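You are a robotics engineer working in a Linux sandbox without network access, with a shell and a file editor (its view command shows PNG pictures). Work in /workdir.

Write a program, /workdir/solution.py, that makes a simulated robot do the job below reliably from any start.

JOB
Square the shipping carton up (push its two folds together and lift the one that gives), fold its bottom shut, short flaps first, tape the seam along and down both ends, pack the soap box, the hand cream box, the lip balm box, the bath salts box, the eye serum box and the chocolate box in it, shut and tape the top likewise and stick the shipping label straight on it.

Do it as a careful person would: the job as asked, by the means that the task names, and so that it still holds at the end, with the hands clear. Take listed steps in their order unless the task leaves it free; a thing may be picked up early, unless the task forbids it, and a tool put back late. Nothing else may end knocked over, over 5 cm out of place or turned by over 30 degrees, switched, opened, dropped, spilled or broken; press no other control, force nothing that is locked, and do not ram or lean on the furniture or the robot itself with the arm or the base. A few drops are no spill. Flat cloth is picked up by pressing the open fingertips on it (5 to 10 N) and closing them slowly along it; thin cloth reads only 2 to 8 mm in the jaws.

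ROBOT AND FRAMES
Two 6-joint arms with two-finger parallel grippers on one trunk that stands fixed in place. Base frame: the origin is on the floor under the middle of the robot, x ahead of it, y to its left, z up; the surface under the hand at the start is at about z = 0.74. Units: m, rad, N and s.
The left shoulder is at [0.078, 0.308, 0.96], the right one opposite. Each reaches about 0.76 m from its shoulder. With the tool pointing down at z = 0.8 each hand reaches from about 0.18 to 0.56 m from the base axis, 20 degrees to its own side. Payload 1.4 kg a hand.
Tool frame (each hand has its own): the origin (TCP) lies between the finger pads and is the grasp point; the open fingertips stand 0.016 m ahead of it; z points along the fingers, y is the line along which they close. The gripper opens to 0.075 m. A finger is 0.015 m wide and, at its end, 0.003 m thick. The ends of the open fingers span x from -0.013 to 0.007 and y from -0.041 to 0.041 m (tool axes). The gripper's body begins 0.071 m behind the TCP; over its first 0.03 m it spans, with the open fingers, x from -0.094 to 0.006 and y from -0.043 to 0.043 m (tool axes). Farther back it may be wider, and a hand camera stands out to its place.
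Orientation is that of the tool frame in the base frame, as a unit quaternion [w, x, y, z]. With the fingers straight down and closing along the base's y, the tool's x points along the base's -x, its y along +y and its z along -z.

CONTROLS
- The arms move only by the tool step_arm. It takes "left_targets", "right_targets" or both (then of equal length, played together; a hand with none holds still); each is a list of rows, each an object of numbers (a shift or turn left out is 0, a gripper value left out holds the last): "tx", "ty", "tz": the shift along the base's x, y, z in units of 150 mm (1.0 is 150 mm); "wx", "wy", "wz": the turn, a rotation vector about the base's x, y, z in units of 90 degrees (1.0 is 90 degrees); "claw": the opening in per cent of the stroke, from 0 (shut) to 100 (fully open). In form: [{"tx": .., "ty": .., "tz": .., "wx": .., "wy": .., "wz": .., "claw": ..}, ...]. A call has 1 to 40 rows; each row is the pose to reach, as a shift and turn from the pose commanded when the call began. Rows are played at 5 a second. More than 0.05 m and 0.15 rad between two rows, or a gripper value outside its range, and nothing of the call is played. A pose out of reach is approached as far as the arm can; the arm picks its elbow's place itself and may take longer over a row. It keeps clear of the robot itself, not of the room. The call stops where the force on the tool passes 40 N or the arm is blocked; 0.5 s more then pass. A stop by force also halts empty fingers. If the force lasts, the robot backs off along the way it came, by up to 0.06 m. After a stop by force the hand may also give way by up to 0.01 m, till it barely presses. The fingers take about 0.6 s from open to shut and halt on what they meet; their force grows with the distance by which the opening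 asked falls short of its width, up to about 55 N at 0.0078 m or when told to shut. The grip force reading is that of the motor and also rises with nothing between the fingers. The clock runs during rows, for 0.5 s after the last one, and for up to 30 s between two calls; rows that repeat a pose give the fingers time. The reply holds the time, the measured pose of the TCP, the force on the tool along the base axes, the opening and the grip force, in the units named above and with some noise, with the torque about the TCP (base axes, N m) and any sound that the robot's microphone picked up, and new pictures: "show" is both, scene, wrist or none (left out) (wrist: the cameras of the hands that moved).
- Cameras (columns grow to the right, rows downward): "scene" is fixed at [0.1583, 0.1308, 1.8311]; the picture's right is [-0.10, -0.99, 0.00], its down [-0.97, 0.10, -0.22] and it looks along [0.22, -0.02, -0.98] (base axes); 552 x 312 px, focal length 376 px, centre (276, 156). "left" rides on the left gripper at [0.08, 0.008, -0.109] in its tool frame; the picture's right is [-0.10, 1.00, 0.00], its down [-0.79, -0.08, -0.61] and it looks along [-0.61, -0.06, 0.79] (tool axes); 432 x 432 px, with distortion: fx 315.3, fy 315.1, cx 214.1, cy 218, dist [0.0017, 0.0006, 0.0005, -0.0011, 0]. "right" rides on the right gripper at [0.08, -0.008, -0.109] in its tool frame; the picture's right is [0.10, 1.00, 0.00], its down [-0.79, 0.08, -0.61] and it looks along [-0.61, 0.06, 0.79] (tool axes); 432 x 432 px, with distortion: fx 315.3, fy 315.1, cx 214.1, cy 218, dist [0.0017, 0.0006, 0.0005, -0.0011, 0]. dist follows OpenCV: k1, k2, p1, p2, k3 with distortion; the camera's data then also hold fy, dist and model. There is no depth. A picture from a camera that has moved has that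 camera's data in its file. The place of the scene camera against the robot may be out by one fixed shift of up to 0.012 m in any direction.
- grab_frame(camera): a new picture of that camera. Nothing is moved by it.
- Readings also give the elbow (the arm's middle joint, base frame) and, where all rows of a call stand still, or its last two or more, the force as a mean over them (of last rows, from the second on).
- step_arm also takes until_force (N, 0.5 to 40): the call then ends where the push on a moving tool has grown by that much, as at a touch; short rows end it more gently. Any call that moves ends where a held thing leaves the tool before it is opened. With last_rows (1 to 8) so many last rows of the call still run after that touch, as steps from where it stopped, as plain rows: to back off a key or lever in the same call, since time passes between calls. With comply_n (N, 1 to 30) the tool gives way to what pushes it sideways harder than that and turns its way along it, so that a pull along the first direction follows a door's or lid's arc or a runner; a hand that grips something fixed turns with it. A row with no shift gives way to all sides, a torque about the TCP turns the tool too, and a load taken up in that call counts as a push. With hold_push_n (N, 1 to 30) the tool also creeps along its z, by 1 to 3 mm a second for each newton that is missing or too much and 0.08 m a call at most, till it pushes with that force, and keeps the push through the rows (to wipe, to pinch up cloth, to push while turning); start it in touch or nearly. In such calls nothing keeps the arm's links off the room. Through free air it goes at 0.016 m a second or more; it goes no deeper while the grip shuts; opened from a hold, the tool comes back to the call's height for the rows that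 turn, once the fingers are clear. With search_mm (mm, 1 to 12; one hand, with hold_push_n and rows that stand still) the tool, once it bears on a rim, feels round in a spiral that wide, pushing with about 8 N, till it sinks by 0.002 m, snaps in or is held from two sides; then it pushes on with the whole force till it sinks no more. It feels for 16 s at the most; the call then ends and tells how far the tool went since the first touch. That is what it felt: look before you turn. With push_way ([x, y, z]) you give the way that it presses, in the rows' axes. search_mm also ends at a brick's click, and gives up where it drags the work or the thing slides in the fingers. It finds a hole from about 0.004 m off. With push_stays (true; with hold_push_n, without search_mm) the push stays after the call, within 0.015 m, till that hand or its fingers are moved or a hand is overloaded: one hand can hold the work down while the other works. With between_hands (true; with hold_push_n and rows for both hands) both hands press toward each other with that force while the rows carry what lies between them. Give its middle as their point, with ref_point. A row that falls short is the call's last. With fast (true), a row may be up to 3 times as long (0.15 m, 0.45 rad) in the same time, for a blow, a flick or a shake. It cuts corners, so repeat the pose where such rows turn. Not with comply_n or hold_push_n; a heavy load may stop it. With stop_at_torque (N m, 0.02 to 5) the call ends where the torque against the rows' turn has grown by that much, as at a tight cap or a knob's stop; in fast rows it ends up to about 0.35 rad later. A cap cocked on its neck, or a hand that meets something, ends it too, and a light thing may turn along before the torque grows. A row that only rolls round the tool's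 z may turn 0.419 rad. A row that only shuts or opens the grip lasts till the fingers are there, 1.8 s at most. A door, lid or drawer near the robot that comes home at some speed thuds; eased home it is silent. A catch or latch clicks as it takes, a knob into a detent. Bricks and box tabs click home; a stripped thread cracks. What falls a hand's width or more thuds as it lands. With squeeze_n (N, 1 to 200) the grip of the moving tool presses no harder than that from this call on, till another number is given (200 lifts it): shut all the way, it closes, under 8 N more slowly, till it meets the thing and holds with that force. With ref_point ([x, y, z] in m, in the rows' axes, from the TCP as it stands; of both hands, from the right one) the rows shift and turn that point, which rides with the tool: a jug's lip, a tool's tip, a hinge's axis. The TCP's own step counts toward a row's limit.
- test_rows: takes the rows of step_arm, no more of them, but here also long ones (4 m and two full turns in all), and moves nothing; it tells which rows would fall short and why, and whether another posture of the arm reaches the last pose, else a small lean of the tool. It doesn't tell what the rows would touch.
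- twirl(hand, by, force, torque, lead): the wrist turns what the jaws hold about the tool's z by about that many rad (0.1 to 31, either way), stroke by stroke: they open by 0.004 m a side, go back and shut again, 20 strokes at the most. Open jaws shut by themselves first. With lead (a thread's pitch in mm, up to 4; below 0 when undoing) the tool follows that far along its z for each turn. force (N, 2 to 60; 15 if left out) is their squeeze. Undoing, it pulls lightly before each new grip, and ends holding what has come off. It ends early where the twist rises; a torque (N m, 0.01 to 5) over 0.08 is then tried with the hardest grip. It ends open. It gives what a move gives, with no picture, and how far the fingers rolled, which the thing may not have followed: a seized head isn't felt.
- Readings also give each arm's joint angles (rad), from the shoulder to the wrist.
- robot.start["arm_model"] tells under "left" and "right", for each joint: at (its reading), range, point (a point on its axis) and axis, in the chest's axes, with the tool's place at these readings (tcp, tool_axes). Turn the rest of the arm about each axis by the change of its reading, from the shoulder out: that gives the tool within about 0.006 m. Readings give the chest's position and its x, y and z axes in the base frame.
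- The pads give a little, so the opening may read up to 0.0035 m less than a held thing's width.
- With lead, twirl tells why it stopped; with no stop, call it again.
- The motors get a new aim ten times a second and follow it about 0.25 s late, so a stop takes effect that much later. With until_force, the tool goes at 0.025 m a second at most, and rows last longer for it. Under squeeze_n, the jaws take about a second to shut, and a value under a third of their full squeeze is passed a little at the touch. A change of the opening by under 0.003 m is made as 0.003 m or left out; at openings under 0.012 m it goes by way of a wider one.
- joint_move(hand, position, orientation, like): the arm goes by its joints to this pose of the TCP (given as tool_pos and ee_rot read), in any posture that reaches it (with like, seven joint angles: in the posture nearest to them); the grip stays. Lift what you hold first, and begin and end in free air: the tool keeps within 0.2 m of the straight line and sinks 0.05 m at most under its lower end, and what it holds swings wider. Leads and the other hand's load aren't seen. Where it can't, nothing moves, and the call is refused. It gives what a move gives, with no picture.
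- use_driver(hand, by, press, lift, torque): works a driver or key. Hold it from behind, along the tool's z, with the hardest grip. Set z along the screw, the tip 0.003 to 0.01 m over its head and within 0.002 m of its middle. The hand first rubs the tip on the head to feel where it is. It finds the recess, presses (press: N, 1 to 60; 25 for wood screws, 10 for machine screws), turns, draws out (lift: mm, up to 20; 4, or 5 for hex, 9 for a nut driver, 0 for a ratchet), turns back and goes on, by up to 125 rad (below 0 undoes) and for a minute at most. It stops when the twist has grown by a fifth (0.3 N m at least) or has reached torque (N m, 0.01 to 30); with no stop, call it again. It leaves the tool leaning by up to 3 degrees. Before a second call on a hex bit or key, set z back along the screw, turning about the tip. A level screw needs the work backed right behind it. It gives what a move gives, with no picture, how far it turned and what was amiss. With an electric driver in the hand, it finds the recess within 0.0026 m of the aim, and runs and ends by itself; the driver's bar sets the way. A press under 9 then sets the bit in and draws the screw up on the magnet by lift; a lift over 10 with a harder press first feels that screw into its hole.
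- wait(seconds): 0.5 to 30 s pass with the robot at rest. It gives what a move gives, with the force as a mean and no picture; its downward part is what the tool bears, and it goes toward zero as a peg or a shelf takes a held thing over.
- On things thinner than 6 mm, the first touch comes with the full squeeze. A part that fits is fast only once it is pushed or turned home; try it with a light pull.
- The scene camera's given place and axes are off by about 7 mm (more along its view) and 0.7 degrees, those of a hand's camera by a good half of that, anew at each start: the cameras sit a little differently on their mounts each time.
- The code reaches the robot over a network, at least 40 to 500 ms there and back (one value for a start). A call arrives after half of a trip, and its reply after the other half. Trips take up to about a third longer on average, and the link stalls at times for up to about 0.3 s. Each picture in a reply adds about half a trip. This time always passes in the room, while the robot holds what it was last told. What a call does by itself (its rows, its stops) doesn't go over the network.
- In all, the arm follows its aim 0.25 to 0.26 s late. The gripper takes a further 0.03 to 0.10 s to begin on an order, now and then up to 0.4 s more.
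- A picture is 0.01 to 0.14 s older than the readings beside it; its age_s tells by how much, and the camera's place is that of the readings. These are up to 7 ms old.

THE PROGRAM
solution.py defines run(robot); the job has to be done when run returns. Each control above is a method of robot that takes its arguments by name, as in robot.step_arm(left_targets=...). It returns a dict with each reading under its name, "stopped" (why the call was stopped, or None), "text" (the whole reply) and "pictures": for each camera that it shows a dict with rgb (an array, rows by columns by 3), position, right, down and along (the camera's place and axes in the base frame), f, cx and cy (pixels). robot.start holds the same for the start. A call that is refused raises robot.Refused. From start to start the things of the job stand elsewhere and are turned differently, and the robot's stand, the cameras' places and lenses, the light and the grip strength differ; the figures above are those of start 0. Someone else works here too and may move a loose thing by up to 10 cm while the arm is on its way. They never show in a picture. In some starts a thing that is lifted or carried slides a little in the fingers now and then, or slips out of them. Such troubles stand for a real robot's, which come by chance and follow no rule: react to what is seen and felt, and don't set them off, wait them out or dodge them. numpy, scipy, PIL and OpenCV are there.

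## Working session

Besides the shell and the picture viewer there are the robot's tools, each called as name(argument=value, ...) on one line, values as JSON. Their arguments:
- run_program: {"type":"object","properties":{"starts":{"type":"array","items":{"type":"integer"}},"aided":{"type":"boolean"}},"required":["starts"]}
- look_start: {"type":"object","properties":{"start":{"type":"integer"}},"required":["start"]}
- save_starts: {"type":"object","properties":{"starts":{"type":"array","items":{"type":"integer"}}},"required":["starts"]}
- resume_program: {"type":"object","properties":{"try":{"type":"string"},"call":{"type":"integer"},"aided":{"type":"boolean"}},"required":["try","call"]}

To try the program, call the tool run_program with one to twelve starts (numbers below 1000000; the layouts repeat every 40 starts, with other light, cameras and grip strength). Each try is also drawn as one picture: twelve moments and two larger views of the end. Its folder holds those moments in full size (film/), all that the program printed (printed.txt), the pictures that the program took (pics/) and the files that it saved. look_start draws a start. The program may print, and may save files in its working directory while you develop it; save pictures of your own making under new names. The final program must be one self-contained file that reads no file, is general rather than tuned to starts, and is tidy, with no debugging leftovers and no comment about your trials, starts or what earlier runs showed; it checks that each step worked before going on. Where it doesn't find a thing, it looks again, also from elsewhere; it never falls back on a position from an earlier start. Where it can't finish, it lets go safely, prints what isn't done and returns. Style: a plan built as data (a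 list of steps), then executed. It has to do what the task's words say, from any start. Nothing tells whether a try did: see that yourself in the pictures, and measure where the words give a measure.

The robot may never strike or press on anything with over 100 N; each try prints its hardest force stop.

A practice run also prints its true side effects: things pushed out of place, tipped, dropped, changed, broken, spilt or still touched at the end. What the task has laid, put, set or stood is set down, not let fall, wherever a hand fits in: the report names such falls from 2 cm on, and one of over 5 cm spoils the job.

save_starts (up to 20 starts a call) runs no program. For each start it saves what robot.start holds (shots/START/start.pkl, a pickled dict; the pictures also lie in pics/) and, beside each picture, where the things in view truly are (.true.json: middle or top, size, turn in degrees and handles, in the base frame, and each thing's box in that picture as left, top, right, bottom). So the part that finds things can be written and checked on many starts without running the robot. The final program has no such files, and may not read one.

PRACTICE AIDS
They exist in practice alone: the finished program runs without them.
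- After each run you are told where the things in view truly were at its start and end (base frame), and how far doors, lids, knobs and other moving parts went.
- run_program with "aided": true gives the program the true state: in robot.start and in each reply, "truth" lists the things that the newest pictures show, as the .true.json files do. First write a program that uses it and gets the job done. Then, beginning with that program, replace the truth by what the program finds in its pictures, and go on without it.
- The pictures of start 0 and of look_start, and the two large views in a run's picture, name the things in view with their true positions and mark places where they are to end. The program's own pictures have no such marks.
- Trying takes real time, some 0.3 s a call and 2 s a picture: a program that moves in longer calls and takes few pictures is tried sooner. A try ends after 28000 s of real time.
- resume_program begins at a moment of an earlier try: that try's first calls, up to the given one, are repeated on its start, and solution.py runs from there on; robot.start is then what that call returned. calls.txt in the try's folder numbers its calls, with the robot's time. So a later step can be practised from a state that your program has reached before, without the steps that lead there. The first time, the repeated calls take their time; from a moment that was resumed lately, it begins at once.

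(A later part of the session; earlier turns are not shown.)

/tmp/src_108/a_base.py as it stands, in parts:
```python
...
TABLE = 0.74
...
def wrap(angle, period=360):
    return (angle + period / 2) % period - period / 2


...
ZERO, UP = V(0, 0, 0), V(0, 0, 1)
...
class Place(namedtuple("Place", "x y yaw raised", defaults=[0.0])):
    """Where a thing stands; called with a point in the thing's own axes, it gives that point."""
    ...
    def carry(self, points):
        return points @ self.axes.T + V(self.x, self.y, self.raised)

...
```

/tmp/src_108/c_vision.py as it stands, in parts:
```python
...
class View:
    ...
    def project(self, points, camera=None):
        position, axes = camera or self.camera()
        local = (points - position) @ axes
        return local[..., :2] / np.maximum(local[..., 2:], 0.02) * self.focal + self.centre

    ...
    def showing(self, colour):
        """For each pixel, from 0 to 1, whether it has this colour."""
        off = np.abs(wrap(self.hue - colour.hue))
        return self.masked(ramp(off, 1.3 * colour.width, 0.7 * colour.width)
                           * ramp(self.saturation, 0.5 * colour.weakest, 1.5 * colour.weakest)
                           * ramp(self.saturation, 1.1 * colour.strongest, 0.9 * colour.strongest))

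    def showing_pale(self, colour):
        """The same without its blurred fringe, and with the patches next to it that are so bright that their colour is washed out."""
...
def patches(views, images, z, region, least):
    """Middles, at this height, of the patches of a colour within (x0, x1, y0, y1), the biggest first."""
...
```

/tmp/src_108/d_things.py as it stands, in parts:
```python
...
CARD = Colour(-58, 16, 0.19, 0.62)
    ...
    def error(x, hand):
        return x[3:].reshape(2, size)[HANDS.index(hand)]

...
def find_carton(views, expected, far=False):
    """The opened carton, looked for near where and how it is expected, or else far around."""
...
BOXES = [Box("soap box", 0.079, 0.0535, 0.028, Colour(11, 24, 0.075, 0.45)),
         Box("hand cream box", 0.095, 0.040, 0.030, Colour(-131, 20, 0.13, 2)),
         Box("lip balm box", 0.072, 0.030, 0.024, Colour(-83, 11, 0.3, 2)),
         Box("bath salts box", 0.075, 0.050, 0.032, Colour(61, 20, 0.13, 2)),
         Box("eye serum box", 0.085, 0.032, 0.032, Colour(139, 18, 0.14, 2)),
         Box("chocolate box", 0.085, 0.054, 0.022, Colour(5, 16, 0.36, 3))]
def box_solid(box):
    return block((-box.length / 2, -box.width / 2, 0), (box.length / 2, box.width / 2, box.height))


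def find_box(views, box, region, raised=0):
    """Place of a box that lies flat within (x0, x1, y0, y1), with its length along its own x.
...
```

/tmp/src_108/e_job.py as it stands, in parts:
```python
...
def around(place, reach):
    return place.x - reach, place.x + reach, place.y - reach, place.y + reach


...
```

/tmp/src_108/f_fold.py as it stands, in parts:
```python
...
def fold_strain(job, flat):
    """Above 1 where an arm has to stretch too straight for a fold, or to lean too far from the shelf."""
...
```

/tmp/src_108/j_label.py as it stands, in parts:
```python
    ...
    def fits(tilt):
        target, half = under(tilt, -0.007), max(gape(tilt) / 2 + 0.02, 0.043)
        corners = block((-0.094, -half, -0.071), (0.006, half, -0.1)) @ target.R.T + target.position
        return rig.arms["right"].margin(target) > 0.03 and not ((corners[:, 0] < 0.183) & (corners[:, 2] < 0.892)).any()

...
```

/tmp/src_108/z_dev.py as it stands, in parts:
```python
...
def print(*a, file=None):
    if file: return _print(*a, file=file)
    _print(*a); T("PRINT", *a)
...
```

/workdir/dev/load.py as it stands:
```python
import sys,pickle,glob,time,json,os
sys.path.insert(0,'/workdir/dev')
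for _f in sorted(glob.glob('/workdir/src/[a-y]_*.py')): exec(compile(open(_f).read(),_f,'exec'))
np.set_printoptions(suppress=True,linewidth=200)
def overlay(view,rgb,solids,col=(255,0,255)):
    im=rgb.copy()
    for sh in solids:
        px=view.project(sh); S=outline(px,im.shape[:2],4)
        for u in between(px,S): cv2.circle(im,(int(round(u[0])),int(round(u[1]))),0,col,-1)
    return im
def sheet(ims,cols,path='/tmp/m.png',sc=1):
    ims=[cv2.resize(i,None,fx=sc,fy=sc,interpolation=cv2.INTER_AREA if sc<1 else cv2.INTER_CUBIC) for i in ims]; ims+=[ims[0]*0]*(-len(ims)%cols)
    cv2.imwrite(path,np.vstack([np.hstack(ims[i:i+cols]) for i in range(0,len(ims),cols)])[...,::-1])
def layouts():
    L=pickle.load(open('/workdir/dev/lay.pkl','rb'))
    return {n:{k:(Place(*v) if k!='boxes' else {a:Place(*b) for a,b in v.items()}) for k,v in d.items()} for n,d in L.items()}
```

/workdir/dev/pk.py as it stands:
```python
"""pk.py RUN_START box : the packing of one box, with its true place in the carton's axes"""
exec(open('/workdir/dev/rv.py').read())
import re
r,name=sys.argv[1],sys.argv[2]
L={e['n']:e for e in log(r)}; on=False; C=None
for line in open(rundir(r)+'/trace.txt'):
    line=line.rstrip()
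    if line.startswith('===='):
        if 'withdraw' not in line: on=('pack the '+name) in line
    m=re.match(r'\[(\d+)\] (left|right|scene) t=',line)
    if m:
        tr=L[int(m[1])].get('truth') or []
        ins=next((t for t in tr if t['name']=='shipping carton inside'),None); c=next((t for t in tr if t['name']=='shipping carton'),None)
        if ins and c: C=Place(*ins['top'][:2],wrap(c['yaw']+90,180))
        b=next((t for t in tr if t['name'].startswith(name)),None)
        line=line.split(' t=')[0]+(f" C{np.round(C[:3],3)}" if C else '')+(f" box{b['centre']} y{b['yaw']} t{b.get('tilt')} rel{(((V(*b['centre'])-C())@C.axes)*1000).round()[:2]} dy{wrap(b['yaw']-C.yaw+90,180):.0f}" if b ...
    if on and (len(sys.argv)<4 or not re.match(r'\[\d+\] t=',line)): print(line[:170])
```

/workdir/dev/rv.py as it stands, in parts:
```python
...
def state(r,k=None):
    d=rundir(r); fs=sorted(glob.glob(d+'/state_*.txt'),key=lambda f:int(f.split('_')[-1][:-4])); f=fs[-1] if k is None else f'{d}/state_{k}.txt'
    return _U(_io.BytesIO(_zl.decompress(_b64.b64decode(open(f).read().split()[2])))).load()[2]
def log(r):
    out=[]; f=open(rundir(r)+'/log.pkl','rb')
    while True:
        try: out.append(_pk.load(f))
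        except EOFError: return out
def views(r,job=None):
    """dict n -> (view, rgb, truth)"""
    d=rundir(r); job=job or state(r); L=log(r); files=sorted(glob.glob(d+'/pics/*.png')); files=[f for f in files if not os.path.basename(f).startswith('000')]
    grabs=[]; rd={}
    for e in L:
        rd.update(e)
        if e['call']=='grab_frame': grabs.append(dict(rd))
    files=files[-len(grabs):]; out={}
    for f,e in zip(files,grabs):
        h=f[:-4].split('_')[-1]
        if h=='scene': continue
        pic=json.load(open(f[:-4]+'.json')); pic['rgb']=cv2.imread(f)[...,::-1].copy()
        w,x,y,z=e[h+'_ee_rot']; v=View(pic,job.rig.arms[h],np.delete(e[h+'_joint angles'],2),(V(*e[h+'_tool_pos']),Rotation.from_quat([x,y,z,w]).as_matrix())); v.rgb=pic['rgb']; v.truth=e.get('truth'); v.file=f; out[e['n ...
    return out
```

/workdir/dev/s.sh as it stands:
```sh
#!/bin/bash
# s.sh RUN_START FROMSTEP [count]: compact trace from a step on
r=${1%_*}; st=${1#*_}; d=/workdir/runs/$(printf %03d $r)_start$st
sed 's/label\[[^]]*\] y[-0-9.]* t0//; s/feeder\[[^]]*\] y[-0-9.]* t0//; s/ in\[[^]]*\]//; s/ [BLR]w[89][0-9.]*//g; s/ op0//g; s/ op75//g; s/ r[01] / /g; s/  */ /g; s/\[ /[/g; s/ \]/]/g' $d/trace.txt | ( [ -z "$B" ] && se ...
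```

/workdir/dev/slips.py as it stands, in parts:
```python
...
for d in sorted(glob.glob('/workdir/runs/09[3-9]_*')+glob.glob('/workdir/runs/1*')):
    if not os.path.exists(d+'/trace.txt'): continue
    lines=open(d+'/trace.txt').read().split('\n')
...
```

```bash
cd /workdir && cat src/j_label.py; dev/s.sh 109_156 29 14 | cut -c1-220; cat > /tmp/a.py <<'E'
exec(open('/workdir/dev/rv.py').read())
L=log('109_156')
for e in L:
    if 'out of reach' in e['text']: print(e['n'],[l for l in e['text'].split('\n') if 'reach' in l],e['right_joint angles'],e['right_tool_pos']); break
import pickle
lay=pickle.load(open('/workdir/dev/lay.pkl','rb')); print(type(lay), list(lay)[:3] if not isinstance(lay,dict) else list(lay.items())[0])
E
python3 /tmp/a.py | cut -c1-900
```

```text
# ---------------------------------------------------------------- the label

LABEL_HALF, PINCH_DEPTH, LAYING_TILT = 0.057, 0.016, 35
Hold = namedtuple("Hold", "depth aside twist slope")


def label_pinch(place, tilt, x, z, claw=None, y=0):
    """The right fingers point along the label, down by tilt, and close across its thickness."""
    return aim(place(x, y, z), place.axes @ Ry(tilt - 90) @ Rz(-90) @ DOWN, claw=claw)


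def label_place(job):
    return job.carton.place._replace(yaw=job.carton.place.yaw + 90)


def look_at_label(job):
    views, old = [], job.label
    for back, aside, height in ((0.14, 0.03, 0.27), (0.2, -0.05, 0.33), (0.16, 0.1, 0.4)):
        target = old(z=LABEL_LEVEL)
        views += look(job.rig, right=(target + V(-back, aside, height), target))
        fit = find_label(views, around(old, 0.2))
        if found(fit, 60):
            job.label = Place(*fit.x)
            return
    raise Trouble("the label is not to be seen")


def take_label(job):
    """Lift the end that stands out from the feeder on one finger, held as flat as the arm allows, pinch it and peel."""
    look_at_carton(job)
    look_at_label(job)
    rig, place = job.rig, job.label

    def gape(tilt):
        return min(0.007 + (PINCH_DEPTH * sind(tilt) + 0.008) / cosd(tilt), STROKE)

    def under(tilt, lift=0, ahead=0, up=0, share=1):
        """The lower finger has come this far past touching the label's end, with this share of the gape left."""
        off = share * gape(tilt) / 2 + lift
        x, z = PINCH_DEPTH * cosd(tilt) + off * sind(tilt), off * cosd(tilt) - PINCH_DEPTH * sind(tilt)
        return label_pinch(place, tilt, x + ahead - LABEL_HALF, z + up + LABEL_LEVEL, share * gape(tilt))

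    def fits(tilt):
        target, half = under(tilt, -0.007), max(gape(tilt) / 2 + 0.02, 0.043)
        corners = block((-0.094, -half, -0.071), (0.006, half, -0.1)) @ target.R.T + target.position
        return rig.arms["right"].margin(target) > 0.03 and not ((corners[:, 0] < 0.183) & (corners[:, 2] < 0.892)).any()

    tilt = next(filter(fits, range(44, 70, 3)), 70)
    below = under(tilt, -0.007)
    rig.swing(right=backed(below, 0.08, below.claw))
    rig.go("right", backed(below, 0.025))
    rig.settle(right=backed(below, 0.025))
    rig.go("right", below, under(tilt, 0.003), under(tilt, 0.003, 0.003, 0.012), step=0.005)
    rig.move({"right": under(tilt, 0.003, 0.005, 0.018, 0.4), "hold": 1}, {"right": under(tilt, 0.003, 0.006, 0.024, 0), "hold": 4})
    rig.go("right", under(tilt, 0, 0.014, 0.055, 0), under(tilt, 0, 0.02, 0.16, 0))


def holds_label(job):
    """Bring the label over the carton, and see with the left camera how it lies in the fingers."""
    rig, place = job.rig, label_place(job)
    target, middle = label_pinch(place, LAYING_TILT, 0.02, job.hinge + 0.105), place(0.02, 0, job.hinge + 0.03)
    rig.swing(right=target)
    tip, views = rig.point("right"), []

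    def solids(x):
        depth, aside, twist, slope = x
        return (LABEL + V(LABEL_HALF - depth, aside, 0))[None] @ (place.axes @ Ry(slope) @ Rz(twist)).T + tip

    usual = V(PINCH_DEPTH, 0, 0, LAYING_TILT + 12)
    for eye in (V(-0.06, 0.17, 0.25), V(-0.1, 0.2, 0.22)):
        views += look(rig, left=(middle + eye, middle, -50))
        fit = locate(views, [paper_image(view) for view in views], solids, [usual], (0.004, 0.004, 3, 0), (0.01, 0.01, 10, 5))
        if found(fit, 50, 0.5):
            job.held["right"] = Hold(*fit.x)
            return True
    return False


def on_label(job, x, up, force=0, gape=0.048, **extra):
    """The left fingertips stand side by side on the label."""
    R = slant("left", job.carton.place.yaw, 0, 35, -90)
    return {"left": aim(label_place(job)(x, 0, job.hinge + 0.004 + up), R, -force * UP, claw=gape), **extra}


def lay_label(job):
    """Set the label's free end on the carton, lay the rest down, and draw the finger out while the left hand holds it."""
    rig, hold = job.rig, job.held["right"]
    place, free = label_place(job), 2 * LABEL_HALF - hold.depth
    place = place._replace(yaw=place.yaw - hold.twist)

    def held(slope, up=0, back=0):
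        return label_pinch(place, LAYING_TILT, LABEL_HALF - free * cosd(slope) - back,
                           job.hinge + 0.002 + free * sind(slope) + up, y=-hold.aside)

    rig.go("right", held(hold.slope, 0.015))
    rig.settle(right=held(hold.slope, 0.015))
    rig.go("right", *(held(slope) for slope in np.linspace(hold.slope, 7, 5)), step=0.006)
    rig.swing(**on_label(job, 0.06, 0.07))
    rig.move(on_label(job, 0.025, 0.02), on_label(job, 0.025, 0, step=0.006), on_label(job, 0.025, 0, 8, hold=2))
    rig.grip("right", 0.014)
    del job.held["right"]
    rig.move({"right": held(7, 0, 0.03), "step": 0.005}, {"right": held(7, 0.08, 0.12), "step": 0.02})
    rig.move(on_label(job, 0.025, 0), on_label(job, 0.025, 0.025))


def press_label(job):
    """Press the label all over, dab by dab: a wipe would drag the carton along."""
    job.rig.swing(**on_label(job, 0.025, 0.03), right=job.rig.home("right"))
    for gape, way in ((0.052, -1), (0.018, 1)):
        job.rig.move(*(on_label(job, way * x, up, force, gape, hold=int(force > 0)) for x in np.linspace(-0.049, 0.049, 8)
                       for up, force in ((0.008, 0), (0, 0), (0, 7), (0.008, 0))))
    job.rig.move(on_label(job, 0.08, 0.08), step=0.025)


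def is_labelled(job):
    views, place = look_at_carton(job), label_place(job)
    solid = LABEL[None] + (job.hinge + CARD_THICKNESS) * UP
    fit = locate(views, [paper_image(view) for view in views], lambda x: Place(*x).carry(solid), [place[:3]], (0.008, 0.008, 4), (0.02, 0.02, 10))
    return found(fit, 60) and Place(*fit.x).distance(place) < 0.03 and abs(fit.x[2] - place.yaw) < 6


def stand_clear(job):
    job.rig.swing(**{hand: job.rig.home(hand) for hand in HANDS})
==== 29 take the label
[557] t=1419 | l [0.284 0.211 1.04] e[2 -0 -2] F[0 -0 -1] | r [0.268 -0.021 1.028] e[0 1 -0] F[0 -0 -0] 
[558] left t=1419 C[0.485, 0.129, 0.79] y-67 t90 Bt90.2 Ft90.3 Lt90 Rt90
[559] right t=1419 C[0.485, 0.129, 0.79] y-67 t90 Bt90.2 Ft90.3 Lt90 Rt90
[560] t=1423 | r [0.191 -0.255 0.976] e[2 0 -0] F[2 1 1] 
[561] right t=1423 C[0.485, 0.129, 0.79] y-67 t90 Bt90.2 Ft90.3 Lt90 Rt90
[562] NOTE ["right hand out of reach, approached as far as the arm can: row 19 (row 19: the arm would meet the robot's body; short by 0.004 m and 0.122 r"]
[562] t=1428 | r [0.173 -0.281 0.905] e[-27 21 19] r59 F[0 -1 0] out of reach
PRINT take the label: the move was stopped: out of reach
==== None withdraw
[564] t=1431 | l [0.267 0.218 1.074] e[1 -1 -0] F[1 1 -0] | r [0.164 -0.277 0.958] e[-1 -1 -2] F[-0 -1 -0] 
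[565] t=1434 | l [0.173 0.216 1.073] e[-1 1 0] F[0 -0 0] | r [0.182 -0.223 1.063] e[1 1 -2] F[-1 -1 -2] 
[568] t=1439 | l [0.282 0.215 1.042] e[-1 -0 -0] F[-1 -1 1] | r [0.269 -0.02 1.028] e[1 -2 0] F[-1 -1 2] 
[569] left t=1439 C[0.485, 0.129, 0.79] y-67 t90 Bt90.2 Ft90.3 Lt90 Rt90
562 ["right hand out of reach, approached as far as the arm can: row 19 (row 19: the arm would meet the robot's body; short by 0.004 m and 0.122 rad)"] [0.021, -0.632, 0.0, 2.457, 1.199, 1.618, 0.665] [0.1697, -0.2782, 0.9257]
<class 'dict'> (0, {'flat': (np.float64(0.38341142838268905), np.float64(0.09855556302831989), 15.0), 'gun': (np.float64(0.44418716079795684), np.float64(-0.21495068913533602), np.float64(-0.29889096023648265)), 'boxes': {'soap box': (0.318, 0.364, 7.0), 'hand cream box': (0.362, 0.515, -10.0), 'lip balm box': (0.439, 0.337, -21.0), 'bath salts box': (0.448, 0.441, -4.0), 'eye serum box': (0.565, 0.31, -30.0), 'chocolate box': (0.598, 0.461, -38.0)}, 'label': (0.449, -0.374, 6.0)})
```

```bash
cd /workdir && python3 dev/pk.py 109_184 "eye serum" | cut -c1-130 | head -48
```

```text
==== 19 pack the eye serum box
[396] t=1006 | r [ 0.183 -0.239  1.055] e[ 1  0 -1] r0 F[ 1 -0  1] op75
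[397] t=1010 | l [0.511 0.395 0.914] e[-4 -3  1] r1 F[-4 -0 -1] op75
[398] left C[0.402 0.084 6.   ] box[0.545, 0.405, 0.756] y-80.0 t90 rel[176. 304.] dy4
    fit [0.492 0.394 9.628] share 0.56 n 33
    fit [0.492 0.394 9.628] share 0.56 n 33
    fit [0.493 0.392 9.103] share 0.38 n 26
[399] t=1014 | l [0.266 0.203 1.036] e[-0  0 -4] r1 F[ 1 -0 -0] op75 | r [ 0.251 -0.036  1.025] e[-0 -1  1] r1 F[ 0 -1  1] op75
[400] left C[0.402 0.084 6.   ] box[0.545, 0.405, 0.756] y-80.0 t90 rel[176. 304.] dy4
[401] right C[0.402 0.084 6.   ] box[0.545, 0.405, 0.756] y-80.0 t90 rel[176. 304.] dy4
    fit [  0.43    0.075   5.377  -0.001 -77.675 -63.125   4.921  -1.397] share 0.24 n 60
    fit [  0.43    0.075   5.377  -0.001 -77.675 -63.125   4.921  -1.397] share 0.24 n 60
[402] t=1017 | l [0.359 0.244 1.005] e[-2 -0  1] r1 F[-2  0 -1] op75 | r [ 0.33  -0.052  1.005] e[0 1 1] r1 F[-1 -2 -1] op75
[403] left C[0.402 0.084 6.   ] box[0.545, 0.405, 0.756] y-80.0 t90 rel[176. 304.] dy4
[404] right C[0.402 0.084 6.   ] box[0.545, 0.405, 0.756] y-80.0 t90 rel[176. 304.] dy4
    fit [  0.405   0.092   5.591   0.104 -66.113 -66.537  -2.975  -2.808] share 0.63 n 349
    fit [  0.405   0.092   5.591   0.104 -66.113 -66.537  -2.975  -2.808] share 0.63 n 349
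[405] t=1020 | l [0.251 0.262 1.103] e[ 3 -1  2] r0 F[0 0 1] op75 | r [ 0.222 -0.097  1.082] e[ 0 -1  0] r0 F[0 1 1] op75
[406] left C[0.402 0.084 6.   ] box[0.545, 0.405, 0.756] y-80.0 t90 rel[176. 304.] dy4
[407] right C[0.402 0.084 6.   ] box[0.545, 0.405, 0.756] y-80.0 t90 rel[176. 304.] dy4
    fit [  0.405   0.092   5.596   0.212 -66.532 -66.255  -2.765  -2.82 ] share 0.72 n 573
[408] t=1025 | r [ 0.184 -0.239  1.055] e[ 1  0 -1] r1 F[-0  0 -1] op75
[409] t=1031 | l [0.376 0.113 1.02 ] e[-2  2  0] r0 F[-2  1 -1] op75
[410] left C[0.402 0.084 6.   ] box[0.545, 0.405, 0.756] y-80.0 t90 rel[176. 304.] dy4
[411] t=1032 | l [0.403 0.144 1.013] e[ 1 -1  3] r0 F[ 4 -0  1] op75
[412] left C[0.402 0.084 6.   ] box[0.545, 0.405, 0.756] y-80.0 t90 rel[176. 304.] dy4
[413] t=1037 | l [0.331 0.353 1.034] e[ 2 -2 -0] r0 F[-1  0 -2] op75
[414] left C[0.402 0.084 6.   ] box[0.545, 0.405, 0.756] y-80.0 t90 rel[176. 304.] dy4
    fit [0.664 0.651 1.34 ] share 0.73 n 8
    fit [ 0.544  0.406 10.19 ] share 1.00 n 30
    fit [ 0.415  0.649 -0.484] share 0.50 n 5
    fit [0.635 0.632 1.311] share 0.46 n 6
    fit [ 0.525  0.405 10.176] share 0.93 n 28
    fit [0.399 0.626 4.111] share 0.40 n 4
    fit [0.601 0.61  2.906] share 0.57 n 8
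    fit [ 0.506  0.401 12.306] share 0.86 n 25
    fit [ 0.434  0.61  -0.147] share 0.40 n 8
    fit [0.664 0.651 1.34 ] share 0.73 n 8
    fit [ 0.544  0.406 10.19 ] share 1.00 n 30
    fit [ 0.415  0.649 -0.484] share 0.50 n 5
    fit [  0.574   0.588 -54.61 ] share 0.06 n 2
    fit [ 0.494  0.398 10.349] share 0.43 n 15
    fit [  0.388   0.619 -31.   ] share 0.00 n 0
[415] t=1043 | l [0.227 0.397 0.998] e[1 0 0] r0 F[2 0 2] op75
[416] left C[0.402 0.084 6.   ] box[0.545, 0.405, 0.756] y-80.0 t90 rel[176. 304.] dy4
    fit [ 0.347  0.651 -4.683] share 0.09 n 3
    fit [ 0.546  0.404 10.477] share 1.00 n 65
[417] t=1047 | l [0.511 0.398 0.912] e[-4 -0 -2] r1 F[2 1 0] op75Traceback (most recent call last):
  File "/workdir/dev/pk.py", line 17, in <module>
    if on and (len(sys.argv)<4 or not re.match(r'\[\d+\] t=',line)): print(line[:170])
                                                                     ~~~~~^^^^^^^^^^^^
BrokenPipeError: [Errno 32] Broken pipe
```

```bash
cd /workdir && for r in 109_174 109_186; do W=170 dev/s.sh $r 3 19 | sed 's/ [FLRB]t[-0-9.]*//g' | grep -v "^\[[0-9]*\] right"; done
```

```text
==== 3 bring the flat carton within easy reach
[29] t=67 | l [0.261 0.205 1.024] e[2 0 1] F[2 -0 2] | r [0.245 -0.027 1.008] e[1 1 -1] F[0 0 2] 
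[30] left t=67 gun[0.453, -0.191, 0.769] y-1.0 t0 Bw178 Lw2
==== 4 square the carton up
[32] t=74 | l [0.552 0.258 0.843] e[36 3 -7] r11 F[-7 -1 -2] | r [0.301 -0.077 0.851] e[-0 0 1] F[-3 -2 -0] 
[33] t=78 | l [0.517 0.257 0.741] e[1 1 11] F[-2 1 4] | r [0.301 -0.076 0.738] e[0 1 8] r10 F[-2 -3 5] GIVE10 
[34] t=80 | l [0.504 0.243 0.74] e[-6 -3 -1] r2 F[1 3 4] | r [0.303 -0.074 0.739] e[-4 -6 0] r8 F[-3 -4 1] GIVE10 
[35] NOTE ['stopped in row 8 (right hand): the arm was blocked; the commanded pose is now the measured one']
[35] t=82 | l [0.505 0.246 0.742] e[26 17 -57] r14 F[-2 2 3] | r [0.297 -0.081 0.745] e[-76 -2 -93] r32 F[-0 -2 1] GIVE7 stopped in row 8 (right hand): the arm was blocke
PRINT square the carton up: the move was stopped: stopped in row 8 (right hand): the arm was blocked; the commanded pose is now the measured one
==== None withdraw
[37] t=88 | l [0.525 0.272 1.018] e[12 -8 -3] r23 F[6 1 2] op12 GIVE20 | r [0.307 -0.046 1.014] e[9 14 -7] r8 F[2 2 2] op12 GIVE5 
[38] t=92 | l [0.178 0.224 1.059] e[-2 -9 -0] r2 F[0 1 -0] | r [0.189 -0.216 1.059] e[11 12 -4] r3 F[-1 1 -1] 
[41] t=98 | l [0.291 0.207 1.115] e[-2 0 -1] F[1 -0 2] | r [0.273 -0.031 1.099] e[-1 -3 -0] F[-1 -1 -1] 
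[42] left t=98 Bw178 Rw2
[44] t=102 | l [0.37 0.237 1.075] e[2 -0 0] F[-3 -1 -3] | r [0.353 -0.048 1.078] e[0 1 0] F[-2 -1 -2] 
[45] left t=102 Bw178 Lw2 Rw2
==== 3 bring the flat carton within easy reach
[35] t=98 | l [0.267 0.254 1.029] e[-0 -0 1] F[1 1 2] | r [0.243 0.022 1.01] e[1 -2 1] F[-0 3 1] 
[36] left t=98 gun[0.395, -0.17, 0.769] y-2.0 t0 Bw178 Lw2
==== 4 square the carton up
[38] t=106 | l [0.489 0.319 0.852] e[-1 -1 2] r5 F[-4 -2 -1] GIVE5 | r [0.303 -0.028 0.852] e[-0 1 2] F[-2 -3 -1] 
[39] t=109 | l [0.493 0.32 0.743] e[2 -1 13] F[-2 -1 3] GIVE3 | r [0.305 -0.027 0.739] e[1 2 9] r10 F[-0 -1 4] GIVE11 
[40] t=111 | l [0.482 0.309 0.742] e[-3 -2 -1] F[2 3 5] | r [0.309 -0.018 0.739] e[1 1 -1] r9 F[-2 -4 1] GIVE11 
[41] NOTE ['stopped in row 10 (right hand): the arm was blocked (hand on something outside); the commanded pose is now the measured one']
[41] t=114 | l [0.49 0.314 0.743] e[29 50 -57] r14 F[-4 -1 1] GIVE5 | r [0.303 -0.025 0.744] e[-66 24 -95] r30 F[0 -0 1] GIVE9 stopped in row 10 (right hand): the arm was
PRINT square the carton up: the move was stopped: stopped in row 10 (right hand): the arm was blocked (hand on something outside); the commanded pose is now the measured 
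==== None withdraw
[43] t=120 | l [0.48 0.333 1.016] e[-8 -10 -5] r18 F[-3 -1 -2] op12 GIVE20 | r [0.311 0.009 1.014] e[8 15 -7] r11 F[-1 -1 -2] op12 GIVE8 
[44] t=124 | l [0.172 0.209 1.069] e[-6 -11 2] r4 F[1 1 2] | r [0.19 -0.207 1.066] e[10 15 -2] r4 F[0 1 2] 
[47] t=130 | l [0.289 0.208 1.112] e[-1 0 -2] F[-1 0 -1] | r [0.274 -0.027 1.099] e[-1 -1 -2] F[0 -2 -1] 
[48] left t=130 gun[0.395, -0.17, 0.769] y-2.0 t0 Bw178 Rw2
[50] t=135 | l [0.359 0.235 1.074] e[-0 1 -0] F[3 -0 2] | r [0.355 -0.048 1.079] e[0 1 1] F[-4 -1 -4] 
[51] left t=135 gun[0.395, -0.17, 0.769] y-2.0 t0 Lw2 Rw2
```

```bash
cd /workdir && cat > /tmp/a.py <<'E'
exec(open('/workdir/dev/rv.py').read())
import re
rows=[]
for d in sorted(glob.glob('/workdir/runs/10[489]_*')):
    r=d.split('/')[-1].replace('start','')
    t=open(d+'/trace.txt').read()
    if '==== 4' not in t: continue
    job=state(r,2)
    pre=t[:t.index('==== 4')]; fits=re.findall(r'fit \[ *([-\d.]+) +([-\d.]+) +([-\d.]+) *\]',pre[pre.index('==== 3'):])
    flat=Place(*map(float,fits[-1][:2]),wrap(float(fits[-1][2]),180))
    msgs=[m[:38] for m in re.findall(r'PRINT (?:square the carton up|bring the flat[^:]*): (.*)',t)]
    rows.append((round(fold_strain(job,flat),2),r,len(fits),np.round(flat[:3],3).tolist(),msgs))
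for row in sorted(rows): print(*row)
vs=views('109_184'); im=np.hstack([vs[n].rgb for n in (398,400,401)]); cv2.imwrite('/tmp/m.png',im[...,::-1])
E
python3 /tmp/a.py
```

```text
0.0 104_121 1 [0.395, 0.006, 10.132] []
0.0 104_125 1 [0.527, 0.067, 4.626] []
0.0 104_128 1 [0.477, 0.156, 7.252] []
0.0 104_135 1 [0.477, -0.077, 2.824] []
0.0 104_137 1 [0.505, -0.094, 5.895] []
0.0 104_143 1 [0.485, -0.068, -0.094] []
0.0 108_127 1 [0.496, 0.007, 9.876] []
0.0 108_133 1 [0.482, 0.039, 0.206] []
0.0 108_139 1 [0.385, 0.044, 0.352] []
0.0 108_141 1 [0.483, -0.018, -0.034] []
0.0 108_145 1 [0.407, 0.045, -18.795] ['that did not work']
0.0 108_148 2 [0.381, 0.188, -8.846] ['that did not work']
0.0 108_150 1 [0.485, 0.09, 0.367] []
0.0 108_151 1 [0.492, -0.007, 0.12] []
0.0 108_152 1 [0.497, 0.138, 6.13] []
0.0 109_159 1 [0.435, -0.015, 0.212] []
0.0 109_161 1 [0.393, 0.006, 10.435] []
0.0 109_177 1 [0.505, -0.096, 5.998] ['the carton does not stand as it should']
0.0 109_184 2 [0.409, 0.066, -17.13] ['the carton does not give']
0.1 104_138 2 [0.492, 0.129, -5.622] ['that did not work']
0.13 104_124 2 [0.437, 0.114, -19.988] []
0.33 108_153 1 [0.408, 0.013, -21.474] []
0.33 109_156 2 [0.386, 0.15, -13.054] []
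0.39 104_126 1 [0.552, 0.08, 9.334] []
0.43 109_166 1 [0.554, 0.077, 9.408] []
0.56 109_182 2 [0.348, 0.188, 4.729] ['that did not work']
0.6 104_132 1 [0.497, 0.163, 15.214] []
0.64 109_158 1 [0.495, 0.117, 27.238] []
0.82 108_149 1 [0.541, 0.089, 19.731] []
0.82 109_155 1 [0.425, 0.114, -26.132] []
0.86 109_174 1 [0.398, 0.096, -32.898] ['the move was stopped: stopped in row 8', 'the move was stopped: stopped in row 9', 'the carton does not give', 'that did not work']
0.91 104_146 1 [0.394, 0.148, -27.871] []
0.98 109_186 1 [0.393, 0.148, -28.205] ['the move was stopped: stopped in row 1', 'the carton does not give', 'that did not work']
1.0 104_142 1 [0.344, 0.137, 5.451] ['that did not work']
1.78 109_154 2 [0.368, 0.016, 14.231] []
```

View /tmp/m.png

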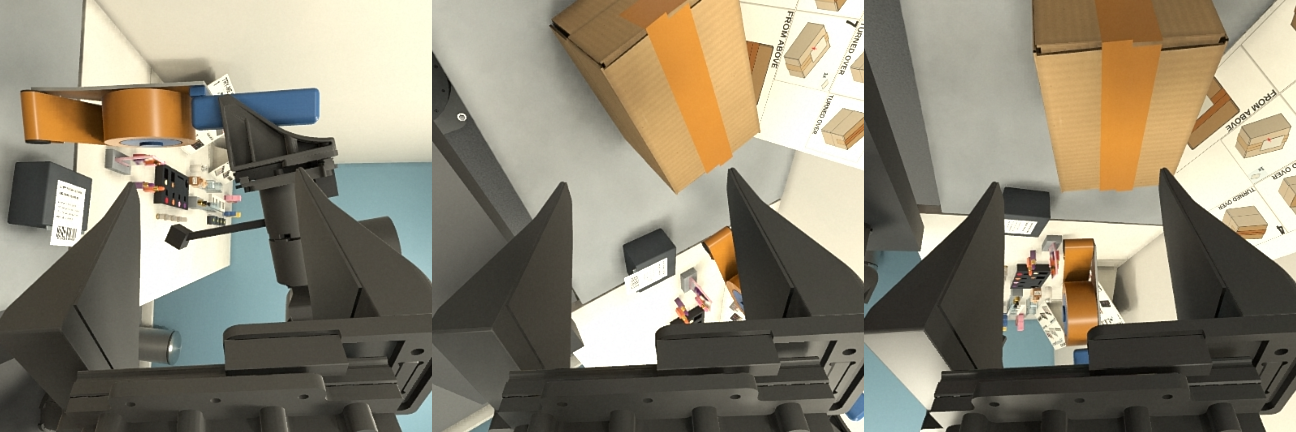

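```bash
cd /workdir && ls runs/109_start184/pics/*.png | wc -l; ls runs/109_start184/pics/*.png | sed -n '1,5p;$p'; grep -c grab_frame runs/109_start184/calls.txt; cat > /tmp/a.py <<'E'
exec(open('/workdir/dev/rv.py').read())
L=log('109_184'); g=[e['n'] for e in L if e['call']=='grab_frame']; print(len(g), g.index(398))
E
python3 /tmp/a.py;  grep -n "eye serum" runs/109_start184/trace.txt | head -3
```

```text
304
runs/109_start184/pics/000_left.png
runs/109_start184/pics/000_right.png
runs/109_start184/pics/000_scene.png
runs/109_start184/pics/002_left.png
runs/109_start184/pics/003_right.png
runs/109_start184/pics/992_right.png
301
301 85
569:==== 19 pack the eye serum box
731:PRINT pack the eye serum box: the eye serum box is not to be seen
740:==== 19 pack the eye serum box
```

```bash
cd /workdir && sed -i "s/files=sorted(glob.glob(d+'\/pics\/\*.png'));/files=sorted(glob.glob(d+'\/pics\/*.png'),key=lambda f:int(os.path.basename(f).split('_')[0]));/" dev/rv.py && cat > /tmp/a.py <<'E'
exec(open('/workdir/dev/rv.py').read())
vs=views('109_184'); box=BOXES[4]
im=np.hstack([vs[398].rgb, np.uint8(np.nan_to_num(vs[398].showing_pale(box.colour))*255)[...,None].repeat(3,2), vs[400].rgb, np.uint8(np.nan_to_num(vs[400].showing(CARD))*255)[...,None].repeat(3,2)]); cv2.imwrite('/tmp/m.png',im[...,::-1])
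E
python3 /tmp/a.py; sed -n 1,110p src/c_vision.py
```

```text
# ---------------------------------------------------------------- seeing

Colour = namedtuple("Colour", "hue width weakest strongest")
Fit = namedtuple("Fit", "x share count")
CORNERS = np.array([(i, j, k) for i in (0, 1) for j in (0, 1) for k in (0, 1)], float)


def block(low, high):
    return V(*low) + CORNERS * (V(*high) - V(*low))


class View:
    """A hand camera's picture, with hue and saturation taken against the grey of hand and table."""

    def __init__(self, picture, arm, q, claimed):
        self.arm, self.q = arm, q
        p, R = claimed
        axes = Rotation.from_matrix(np.array([picture[k] for k in ("right", "down", "along")]).T).as_matrix()
        self.mount = R.T @ (V(*picture["position"]) - p), R.T @ axes
        self.focal, self.centre = V(picture["f"], picture.get("fy", picture["f"])), V(picture["cx"], picture["cy"])
        logs = np.log(cv2.GaussianBlur(picture["rgb"].astype(np.float32), (0, 0), 0.7) + 6)
        self.light = np.exp(logs.mean(-1)) - 6
        chroma = logs[..., ::2] - logs[..., 1:2]
        grey = np.median(chroma[-32:].reshape(-1, 2), 0) + V(-0.015, 0.015)
        plain = (np.linalg.norm(chroma - grey, axis=-1) < 0.08) & (self.light > 100)
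        if plain.sum() > 3000:
            grey = np.median(chroma[plain], 0)
        chroma -= grey
        self.saturation = np.linalg.norm(chroma, axis=-1)
        self.hue = np.degrees(np.arctan2(chroma[..., 1], chroma[..., 0]))

    def camera(self, error=None):
        error = self.arm.error if error is None else error
        p, R = self.arm.pose(self.q, error)
        return p + R @ (self.mount[0] + error[12:15]), R @ rotation(error[15:18]) @ self.mount[1]

    def project(self, points, camera=None):
        position, axes = camera or self.camera()
        local = (points - position) @ axes
        return local[..., :2] / np.maximum(local[..., 2:], 0.02) * self.focal + self.centre

    def on_level(self, pixel, z):
        """Where the ray through this pixel meets that height."""
        position, axes = self.camera()
        ray = axes @ np.r_[(pixel - self.centre) / self.focal, 1]
        return position + ray * (z - position[2]) / min(ray[2], -0.05)

    def masked(self, image):
        """The image with NaN where the open fingers hide the view."""
        image = image.astype(np.float32)
        if self.arm.shade is not None:
            image[self.arm.shade] = np.nan
        return image

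    def showing(self, colour):
        """For each pixel, from 0 to 1, whether it has this colour."""
        off = np.abs(wrap(self.hue - colour.hue))
        return self.masked(ramp(off, 1.3 * colour.width, 0.7 * colour.width)
                           * ramp(self.saturation, 0.5 * colour.weakest, 1.5 * colour.weakest)
                           * ramp(self.saturation, 1.1 * colour.strongest, 0.9 * colour.strongest))

    def showing_pale(self, colour):
        """The same without its blurred fringe, and with the patches next to it that are so bright that their colour is washed out."""
        image = self.showing(colour)
        peak = cv2.dilate(self.saturation * (image > 0.5), np.ones((7, 7))) + 1e-3
        image *= ramp(self.saturation, 0.3 * peak, 0.6 * peak)
        around = cv2.medianBlur(np.uint8(np.clip(self.light, 0, 255)), 121)
        core = cv2.erode(np.uint8(image > 0.5), np.ones((5, 5))) > 0
        image = np.maximum(image, np.float32(ramp(self.light - around, 10, 30) * ramp(self.light, 205, 225)))
        _, labels = cv2.connectedComponents(np.uint8(image > 0.3))
        return image * cv2.dilate(np.uint8(np.isin(labels, labels[core])), np.ones((5, 5)))

    def sample(self, image, points):
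        """The image's values where these points show; NaN where they are not in view."""
        pixels = self.project(np.reshape(points, (-1, 1, 3))).astype(np.float32)
        return cv2.remap(image, pixels, None, cv2.INTER_LINEAR, borderValue=np.nan)[:, 0]


def raster(solids, shape, scale=1.0):
    """The silhouette of projected convex solids."""
    mask = np.zeros(shape, np.uint8)
    for corners in np.round(((np.clip(solids, -4000, 4000) + 0.5) * scale - 0.5) * 16).astype(np.int32):
        cv2.fillConvexPoly(mask, cv2.convexHull(corners), 1, shift=4)
    return mask


def between(solids, samples):
    k, i, j = samples[:, :3].astype(int).T
    return mix(solids[k, i], solids[k, j], samples[:, 3:4])


def outline(solids, shape, gap):
    """Samples along a silhouette; each is a solid, two of its corners, a share, and the outward normal."""
    samples = [np.zeros((0, 6))]
    for k, corners in enumerate(solids):
        hull = cv2.convexHull(corners.astype(np.float32), returnPoints=False)[:, 0]
        for i, j in zip(hull, np.roll(hull, -1)):
            way = corners[j] - corners[i]
            count = int(np.linalg.norm(way) / gap)
            if 0 < count < 500:
                normal = unit(V(way[1], -way[0]))
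                normal *= np.sign(normal @ (corners[i] - corners.mean(0)) + 1e-9)
                samples.append(np.c_[np.tile([k, i, j], (count, 1)), (np.arange(count) + 0.5) / count,
                                     np.tile(normal, (count, 1))])
    samples = np.vstack(samples)
    pixels = between(solids, samples)
    samples = samples[((pixels > 4) & (pixels < V(*shape[::-1]) - 5)).all(1)]
    outside = np.round(between(solids, samples) + 1.6 * samples[:, 4:]).astype(int)
    return samples[raster(solids, shape)[outside[:, 1], outside[:, 0]] == 0]
```

View /tmp/m.png

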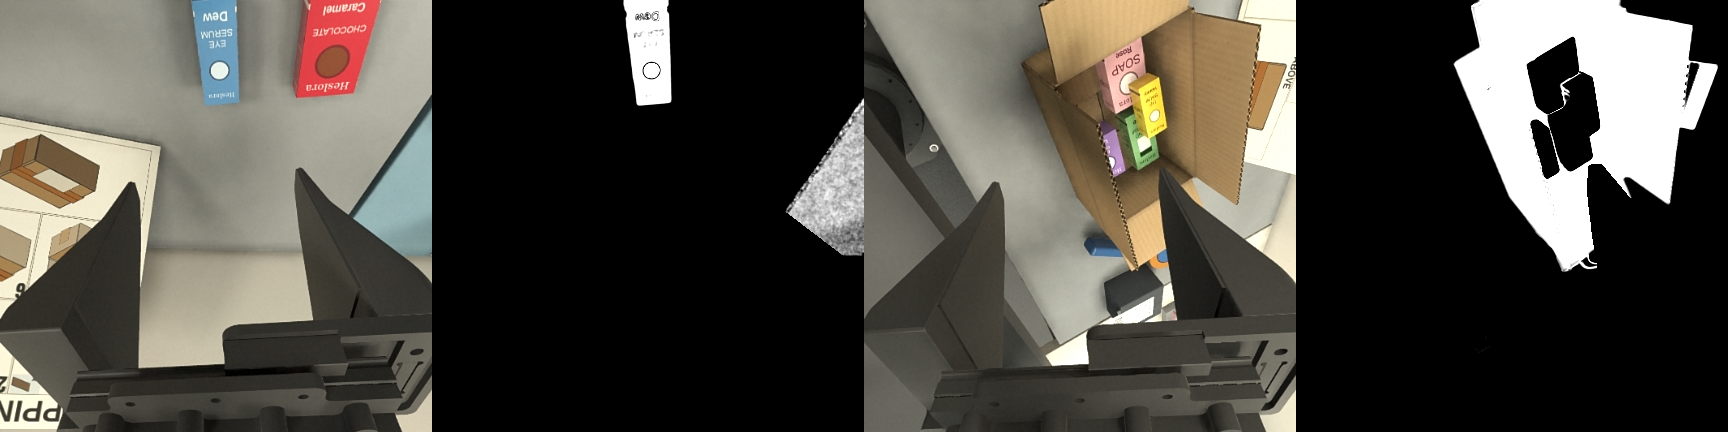

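```bash
cd /workdir && sed -n 110,248p src/c_vision.py; cat > /tmp/a.py <<'E'
exec(open('/workdir/dev/rv.py').read())
vs=views('109_184'); box=BOXES[4]; v=vs[398]
print(v.project(Place(0.545,0.405,10).carry(box_solid(box)+TABLE*UP)).round())
print(find_box([v],box,around(Place(0.545,0.405,10),0.12)))
print(patches([v],[v.showing_pale(box.colour)],0.772,around(Place(0.545,0.405,10),0.12),60))
job=state('109_184',19); print(job.carton, job.guesses)
for ns in ((400,401),(400,),(401,)): print(find_carton([vs[n] for n in ns],job.carton))
E
python3 /tmp/a.py
```

```text
def edges(image, pixels, normals, reach):
    """Along each normal: how far off the best step out of the colour is, whether there is one, and whether in view."""
    if not len(pixels):
        return np.zeros(0), np.zeros(0, bool), np.zeros(0, bool)
    width, size = 3, 2 * reach + 1
    ways = np.arange(-reach - width, reach + width + 1)
    places = (pixels[:, None] + ways[None, :, None] * normals[:, None]).astype(np.float32)
    values = cv2.remap(image, places, None, cv2.INTER_LINEAR, borderValue=np.nan)
    steps = sum(values[:, width - k:width - k + size] - values[:, width + k:width + k + size]
                for k in range(1, width + 1)) / width
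    in_view, steps, rows = ~np.isnan(steps[:, reach]), np.nan_to_num(steps), np.arange(len(pixels))
    best = (steps * (1 - 0.3 * np.abs(np.arange(size) - reach) / reach)).argmax(1)
    around = np.clip(best[:, None] + np.arange(-2, 3), 0, size - 1)
    weights = np.maximum(steps[rows[:, None], around] - 0.5 * steps[rows, best][:, None], 0) + 1e-9
    return (around * weights).sum(1) / weights.sum(1) - reach, steps[rows, best] > 0.45, in_view


def fit_outline(x, mean, spread, scene, images, reaches, gap=7, slack=2.5, more=lambda x: np.zeros(0)):
    """Fit x so that the solids scene(x), projected into each image, have that image's outline.

    mean and spread are the prior; more(x) gives further misses, in pixels; misses within slack count as hits.
    """
    x, share, count = V(*x), 0.0, 0
    for reach in reaches:
        found, in_view = [], 0
        for solids, image in zip(scene(x), images):
            samples = outline(solids, image.shape, gap)
            pixels, normals = between(solids, samples), samples[:, 4:]
            offsets, good, seen = edges(image, pixels, normals, reach)
            found.append((samples[good], ((pixels * normals).sum(1) + offsets)[good]))
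            in_view += seen.sum()

        def misses(at):
            return np.concatenate([(between(solids, samples) * samples[:, 4:]).sum(1) - goal
                                   for solids, (samples, goal) in zip(scene(at), found)] + [more(at)])

        miss, scale, change = misses(x), max(1.0, reach / 4), np.zeros(len(x))
        J = np.stack([(misses(x + 1e-3 * way) - miss) * 1e3 for way in np.diag(spread)], 1)
        for _ in range(6):
            weights = 0.25 / (scale + (miss + J @ change) ** 2 / scale) ** 2
            weights[len(miss) - len(more(x)):] = 0.5
            change = -np.linalg.solve(J.T @ (weights[:, None] * J) + np.eye(len(x)),
                                      J.T @ (weights * miss) + (x - mean) / spread)
        x = x + change * spread
        count = int((np.abs(miss + J @ change) < slack).sum())
        share = count / max(in_view, 1)
    return Fit(x, share, count)


def fit_area(seeds, steps, scene, images):
    """The x, near the best of the seeds, whose silhouette covers most of the colour and least else."""
    gains = [cv2.resize(np.nan_to_num(2 * image - 1), None, fx=0.25, fy=0.25, interpolation=cv2.INTER_AREA)
             for image in images]

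    def score(x):
        return sum((gain * raster(solids, gain.shape, 0.25)).sum() for solids, gain in zip(scene(x), gains))

    x = max((V(*seed) for seed in seeds), key=score)
    ways = [way for way in np.vstack([np.diag(steps), -np.diag(steps)]) if way.any()]
    best = score(x)
    for scale in (1, 0.5, 0.25, 0.125):
        for _ in range(12):
            before = best
            for way in ways:
                trial = score(x + scale * way)
                if trial > best:
                    x, best = x + scale * way, trial
            if best == before:
                break
    return x


def patches(views, images, z, region, least):
    """Middles, at this height, of the patches of a colour within (x0, x1, y0, y1), the biggest first."""
    every, middles = [], []
    for view, image in zip(views, images):
        _, _, stats, pixels = cv2.connectedComponentsWithStats((image > 0.5).astype(np.uint8))
        every += [(area, *view.on_level(pixel, z)[:2]) for area, pixel in zip(stats[1:, cv2.CC_STAT_AREA], pixels[1:]) if area > least]
    for _, x, y in sorted(every, reverse=True):
        if region[0] < x < region[1] and region[2] < y < region[3] and all(math.dist((x, y), other) > 0.02 for other in middles):
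            middles.append((x, y))
    return middles[:20]


def locate(views, images, solids, seeds, steps, spread, gap=5, slack=2.5, setback=0.0):
    """Fit the parameters of solids(x), one set for all views or one for each, coarsely from the seeds and then finely."""
    cameras = [(position - setback * axes[:, 2], axes) for position, axes in (view.camera() for view in views)]

    def scene(x):
        shapes = solids(x)
        shapes = shapes if isinstance(shapes, list) else [shapes] * len(views)
        return [view.project(shape, camera) for view, shape, camera in zip(views, shapes, cameras)]

    x = fit_area(seeds, steps, scene, images)
    return fit_outline(x, x, V(*spread), scene, images, (12, 8, 5, round(slack + 1.5)), gap, slack)


def search(views, images, solids, region, yaws, least, gap=5, slack=2.5):
    """The place of a rigid thing: each patch of its colour is tried as each of its solids, till one fits well."""
    best, size = Fit(None, 0.0, 0), np.ptp(solids[..., 0])
    for x, y in patches(views, images, solids[..., 2].max(), region, least):
        seeds = [(*(V(x, y, 0) - Rz(yaw) @ middle)[:2], yaw) for middle in solids.mean(1) for yaw in yaws]
        fit = locate(views, images, lambda place: Place(*place).carry(solids), seeds, (size / 12, size / 12, 7), (0.02, 0.02, 20), gap, slack)
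        best = max(best, fit, key=lambda fit: fit.share * min(fit.count, 60))
        if found(best, 60, 0.8):
            break
    return best


def found(fit, count, share=0.6):
    return fit.count >= count and fit.share >= share


def fingertips(views):
    """What the open fingers hide in these views, and the pixels of their two tips."""
    brightest = np.max([view.light for view in views], 0)
    _, labels = cv2.connectedComponents((brightest < 0.62 * np.median(brightest[:150])).astype(np.uint8))
    shade = np.isin(labels, [labels[310, 70], labels[310, 370], labels[420, 216]]) & (labels > 0)
    p, R = views[0].arm.pose(views[0].q)
    tips = []
    for column, row in views[0].project(FINGERTIPS @ R.T + p).astype(int):
        rows, columns = np.nonzero(shade[row - 28:row + 28, column - 25:column + 25])
        if not len(rows) or rows.min() == 0:
            raise Trouble("the fingertips do not stand out in the pictures")
        tips.append((column - 25 + columns[rows < rows.min() + 3].mean(), row - 28 + rows.min()))
    return cv2.dilate(shade.astype(np.uint8), np.ones((9, 9))) > 0, np.array(tips)


def gap(a, b):
    """How far two convex solids are apart, seen from above; below zero where they overlap."""
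    hulls = [cv2.convexHull(np.float32(solid[:, :2]))[:, 0] for solid in (a, b)]
    sides = np.vstack([np.roll(hull, -1, 0) - hull for hull in hulls])
    normals = sides[:, ::-1] * (1, -1) / np.linalg.norm(sides, axis=1, keepdims=True)
    p, q = (hull @ normals.T for hull in hulls)
    return np.maximum(p.min(0) - q.max(0), q.min(0) - p.max(0)).max()


[[197.  50.]
 [196.  66.]
 [237.  46.]
 [240.  61.]
 [208. 142.]
 [208. 161.]
 [240. 139.]
 [243. 158.]]
Fit(x=array([0.49203545, 0.39441709, 9.62831583]), share=np.float64(0.559322033898305), count=33)
[(np.float64(0.49390466725546184), np.float64(0.396373928908987))]
Carton(place=Place(x=np.float64(0.4041667145858783), y=np.float64(0.09029943222387836), yaw=np.float64(5.553517751671464), raised=0.0), skew=np.float64(0.058822081001746976), flaps=(np.float64(-71.80620970837259), np.float64(-60.9830213944751), np.float64(-2.532745899772516), np.float64(-1.2806128739896172)), lying=0, hinge=0.838) []
Fit(x=array([  0.42968236,   0.07504892,   5.37664847,  -0.00065567, -77.6750067 , -63.12497791,   4.92141784,  -1.3972759 ]), share=np.float64(0.24193548387096775), count=60)
Fit(x=array([  0.43060212,   0.07142247,   5.98645677,   0.00902575, -76.06358972, -62.02611068,  -2.35494707,  -1.36136777]), share=np.float64(0.39097744360902253), count=52)
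Fit(x=array([  0.40470742,   0.0898776 ,   5.57708964,   0.02034568, -71.70938555, -60.94969217,  -3.88085575,  -0.0213329 ]), share=np.float64(0.8671875), count=111)
```

```bash
cd /workdir && cat > /tmp/a.py <<'E'
exec(open('/workdir/dev/rv.py').read())
vs=views('109_184'); box=BOXES[4]
L={e['n']:e for e in log('109_184')}
for n in (398,400,414,416,418):
    v=vs[n]; j=json.load(open(v.file[:-4]+'.json')); print(n,v.file[-14:],L[n]['t'],L[n-1]['t'],j.get('age_s'),np.round(v.mount[0],4),np.round(v.q,3),np.round(np.delete(L[n-1].get('left_joint angles',np.zeros(7)),2),3))
job=state('109_184',19); print(np.degrees(job.rig.arms['left'].error[[0,1,2,3,4,5,9,10,11,15,16,17]]).round(1), job.rig.arms['left'].error[[6,7,8,12,13,14]].round(4))
ks=[n for n in vs if 395<n<480 and vs[n].arm.name=='left']
for n in ks:
    v=vs[n]; t=next((t for t in v.truth if t['name'].startswith('eye')),None)
    f=find_box([v],box,around(Place(0.545,0.405,10),0.12))
    if f.x is not None: print(n,np.round(v.q,2),f.x.round(3),round(f.share,2))
E
python3 /tmp/a.py
```

```text
Traceback (most recent call last):
  File "/tmp/a.py", line 5, in <module>
    v=vs[n]; j=json.load(open(v.file[:-4]+'.json')); print(n,v.file[-14:],L[n]['t'],L[n-1]['t'],j.get('age_s'),np.round(v.mount[0],4),np.round(v.q,3),np.round(np.delete(L[n-1].get('left_joint angles',np.zeros(7)),2),3))
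                                                                          ~~~~^^^^^
KeyError: 't'
```

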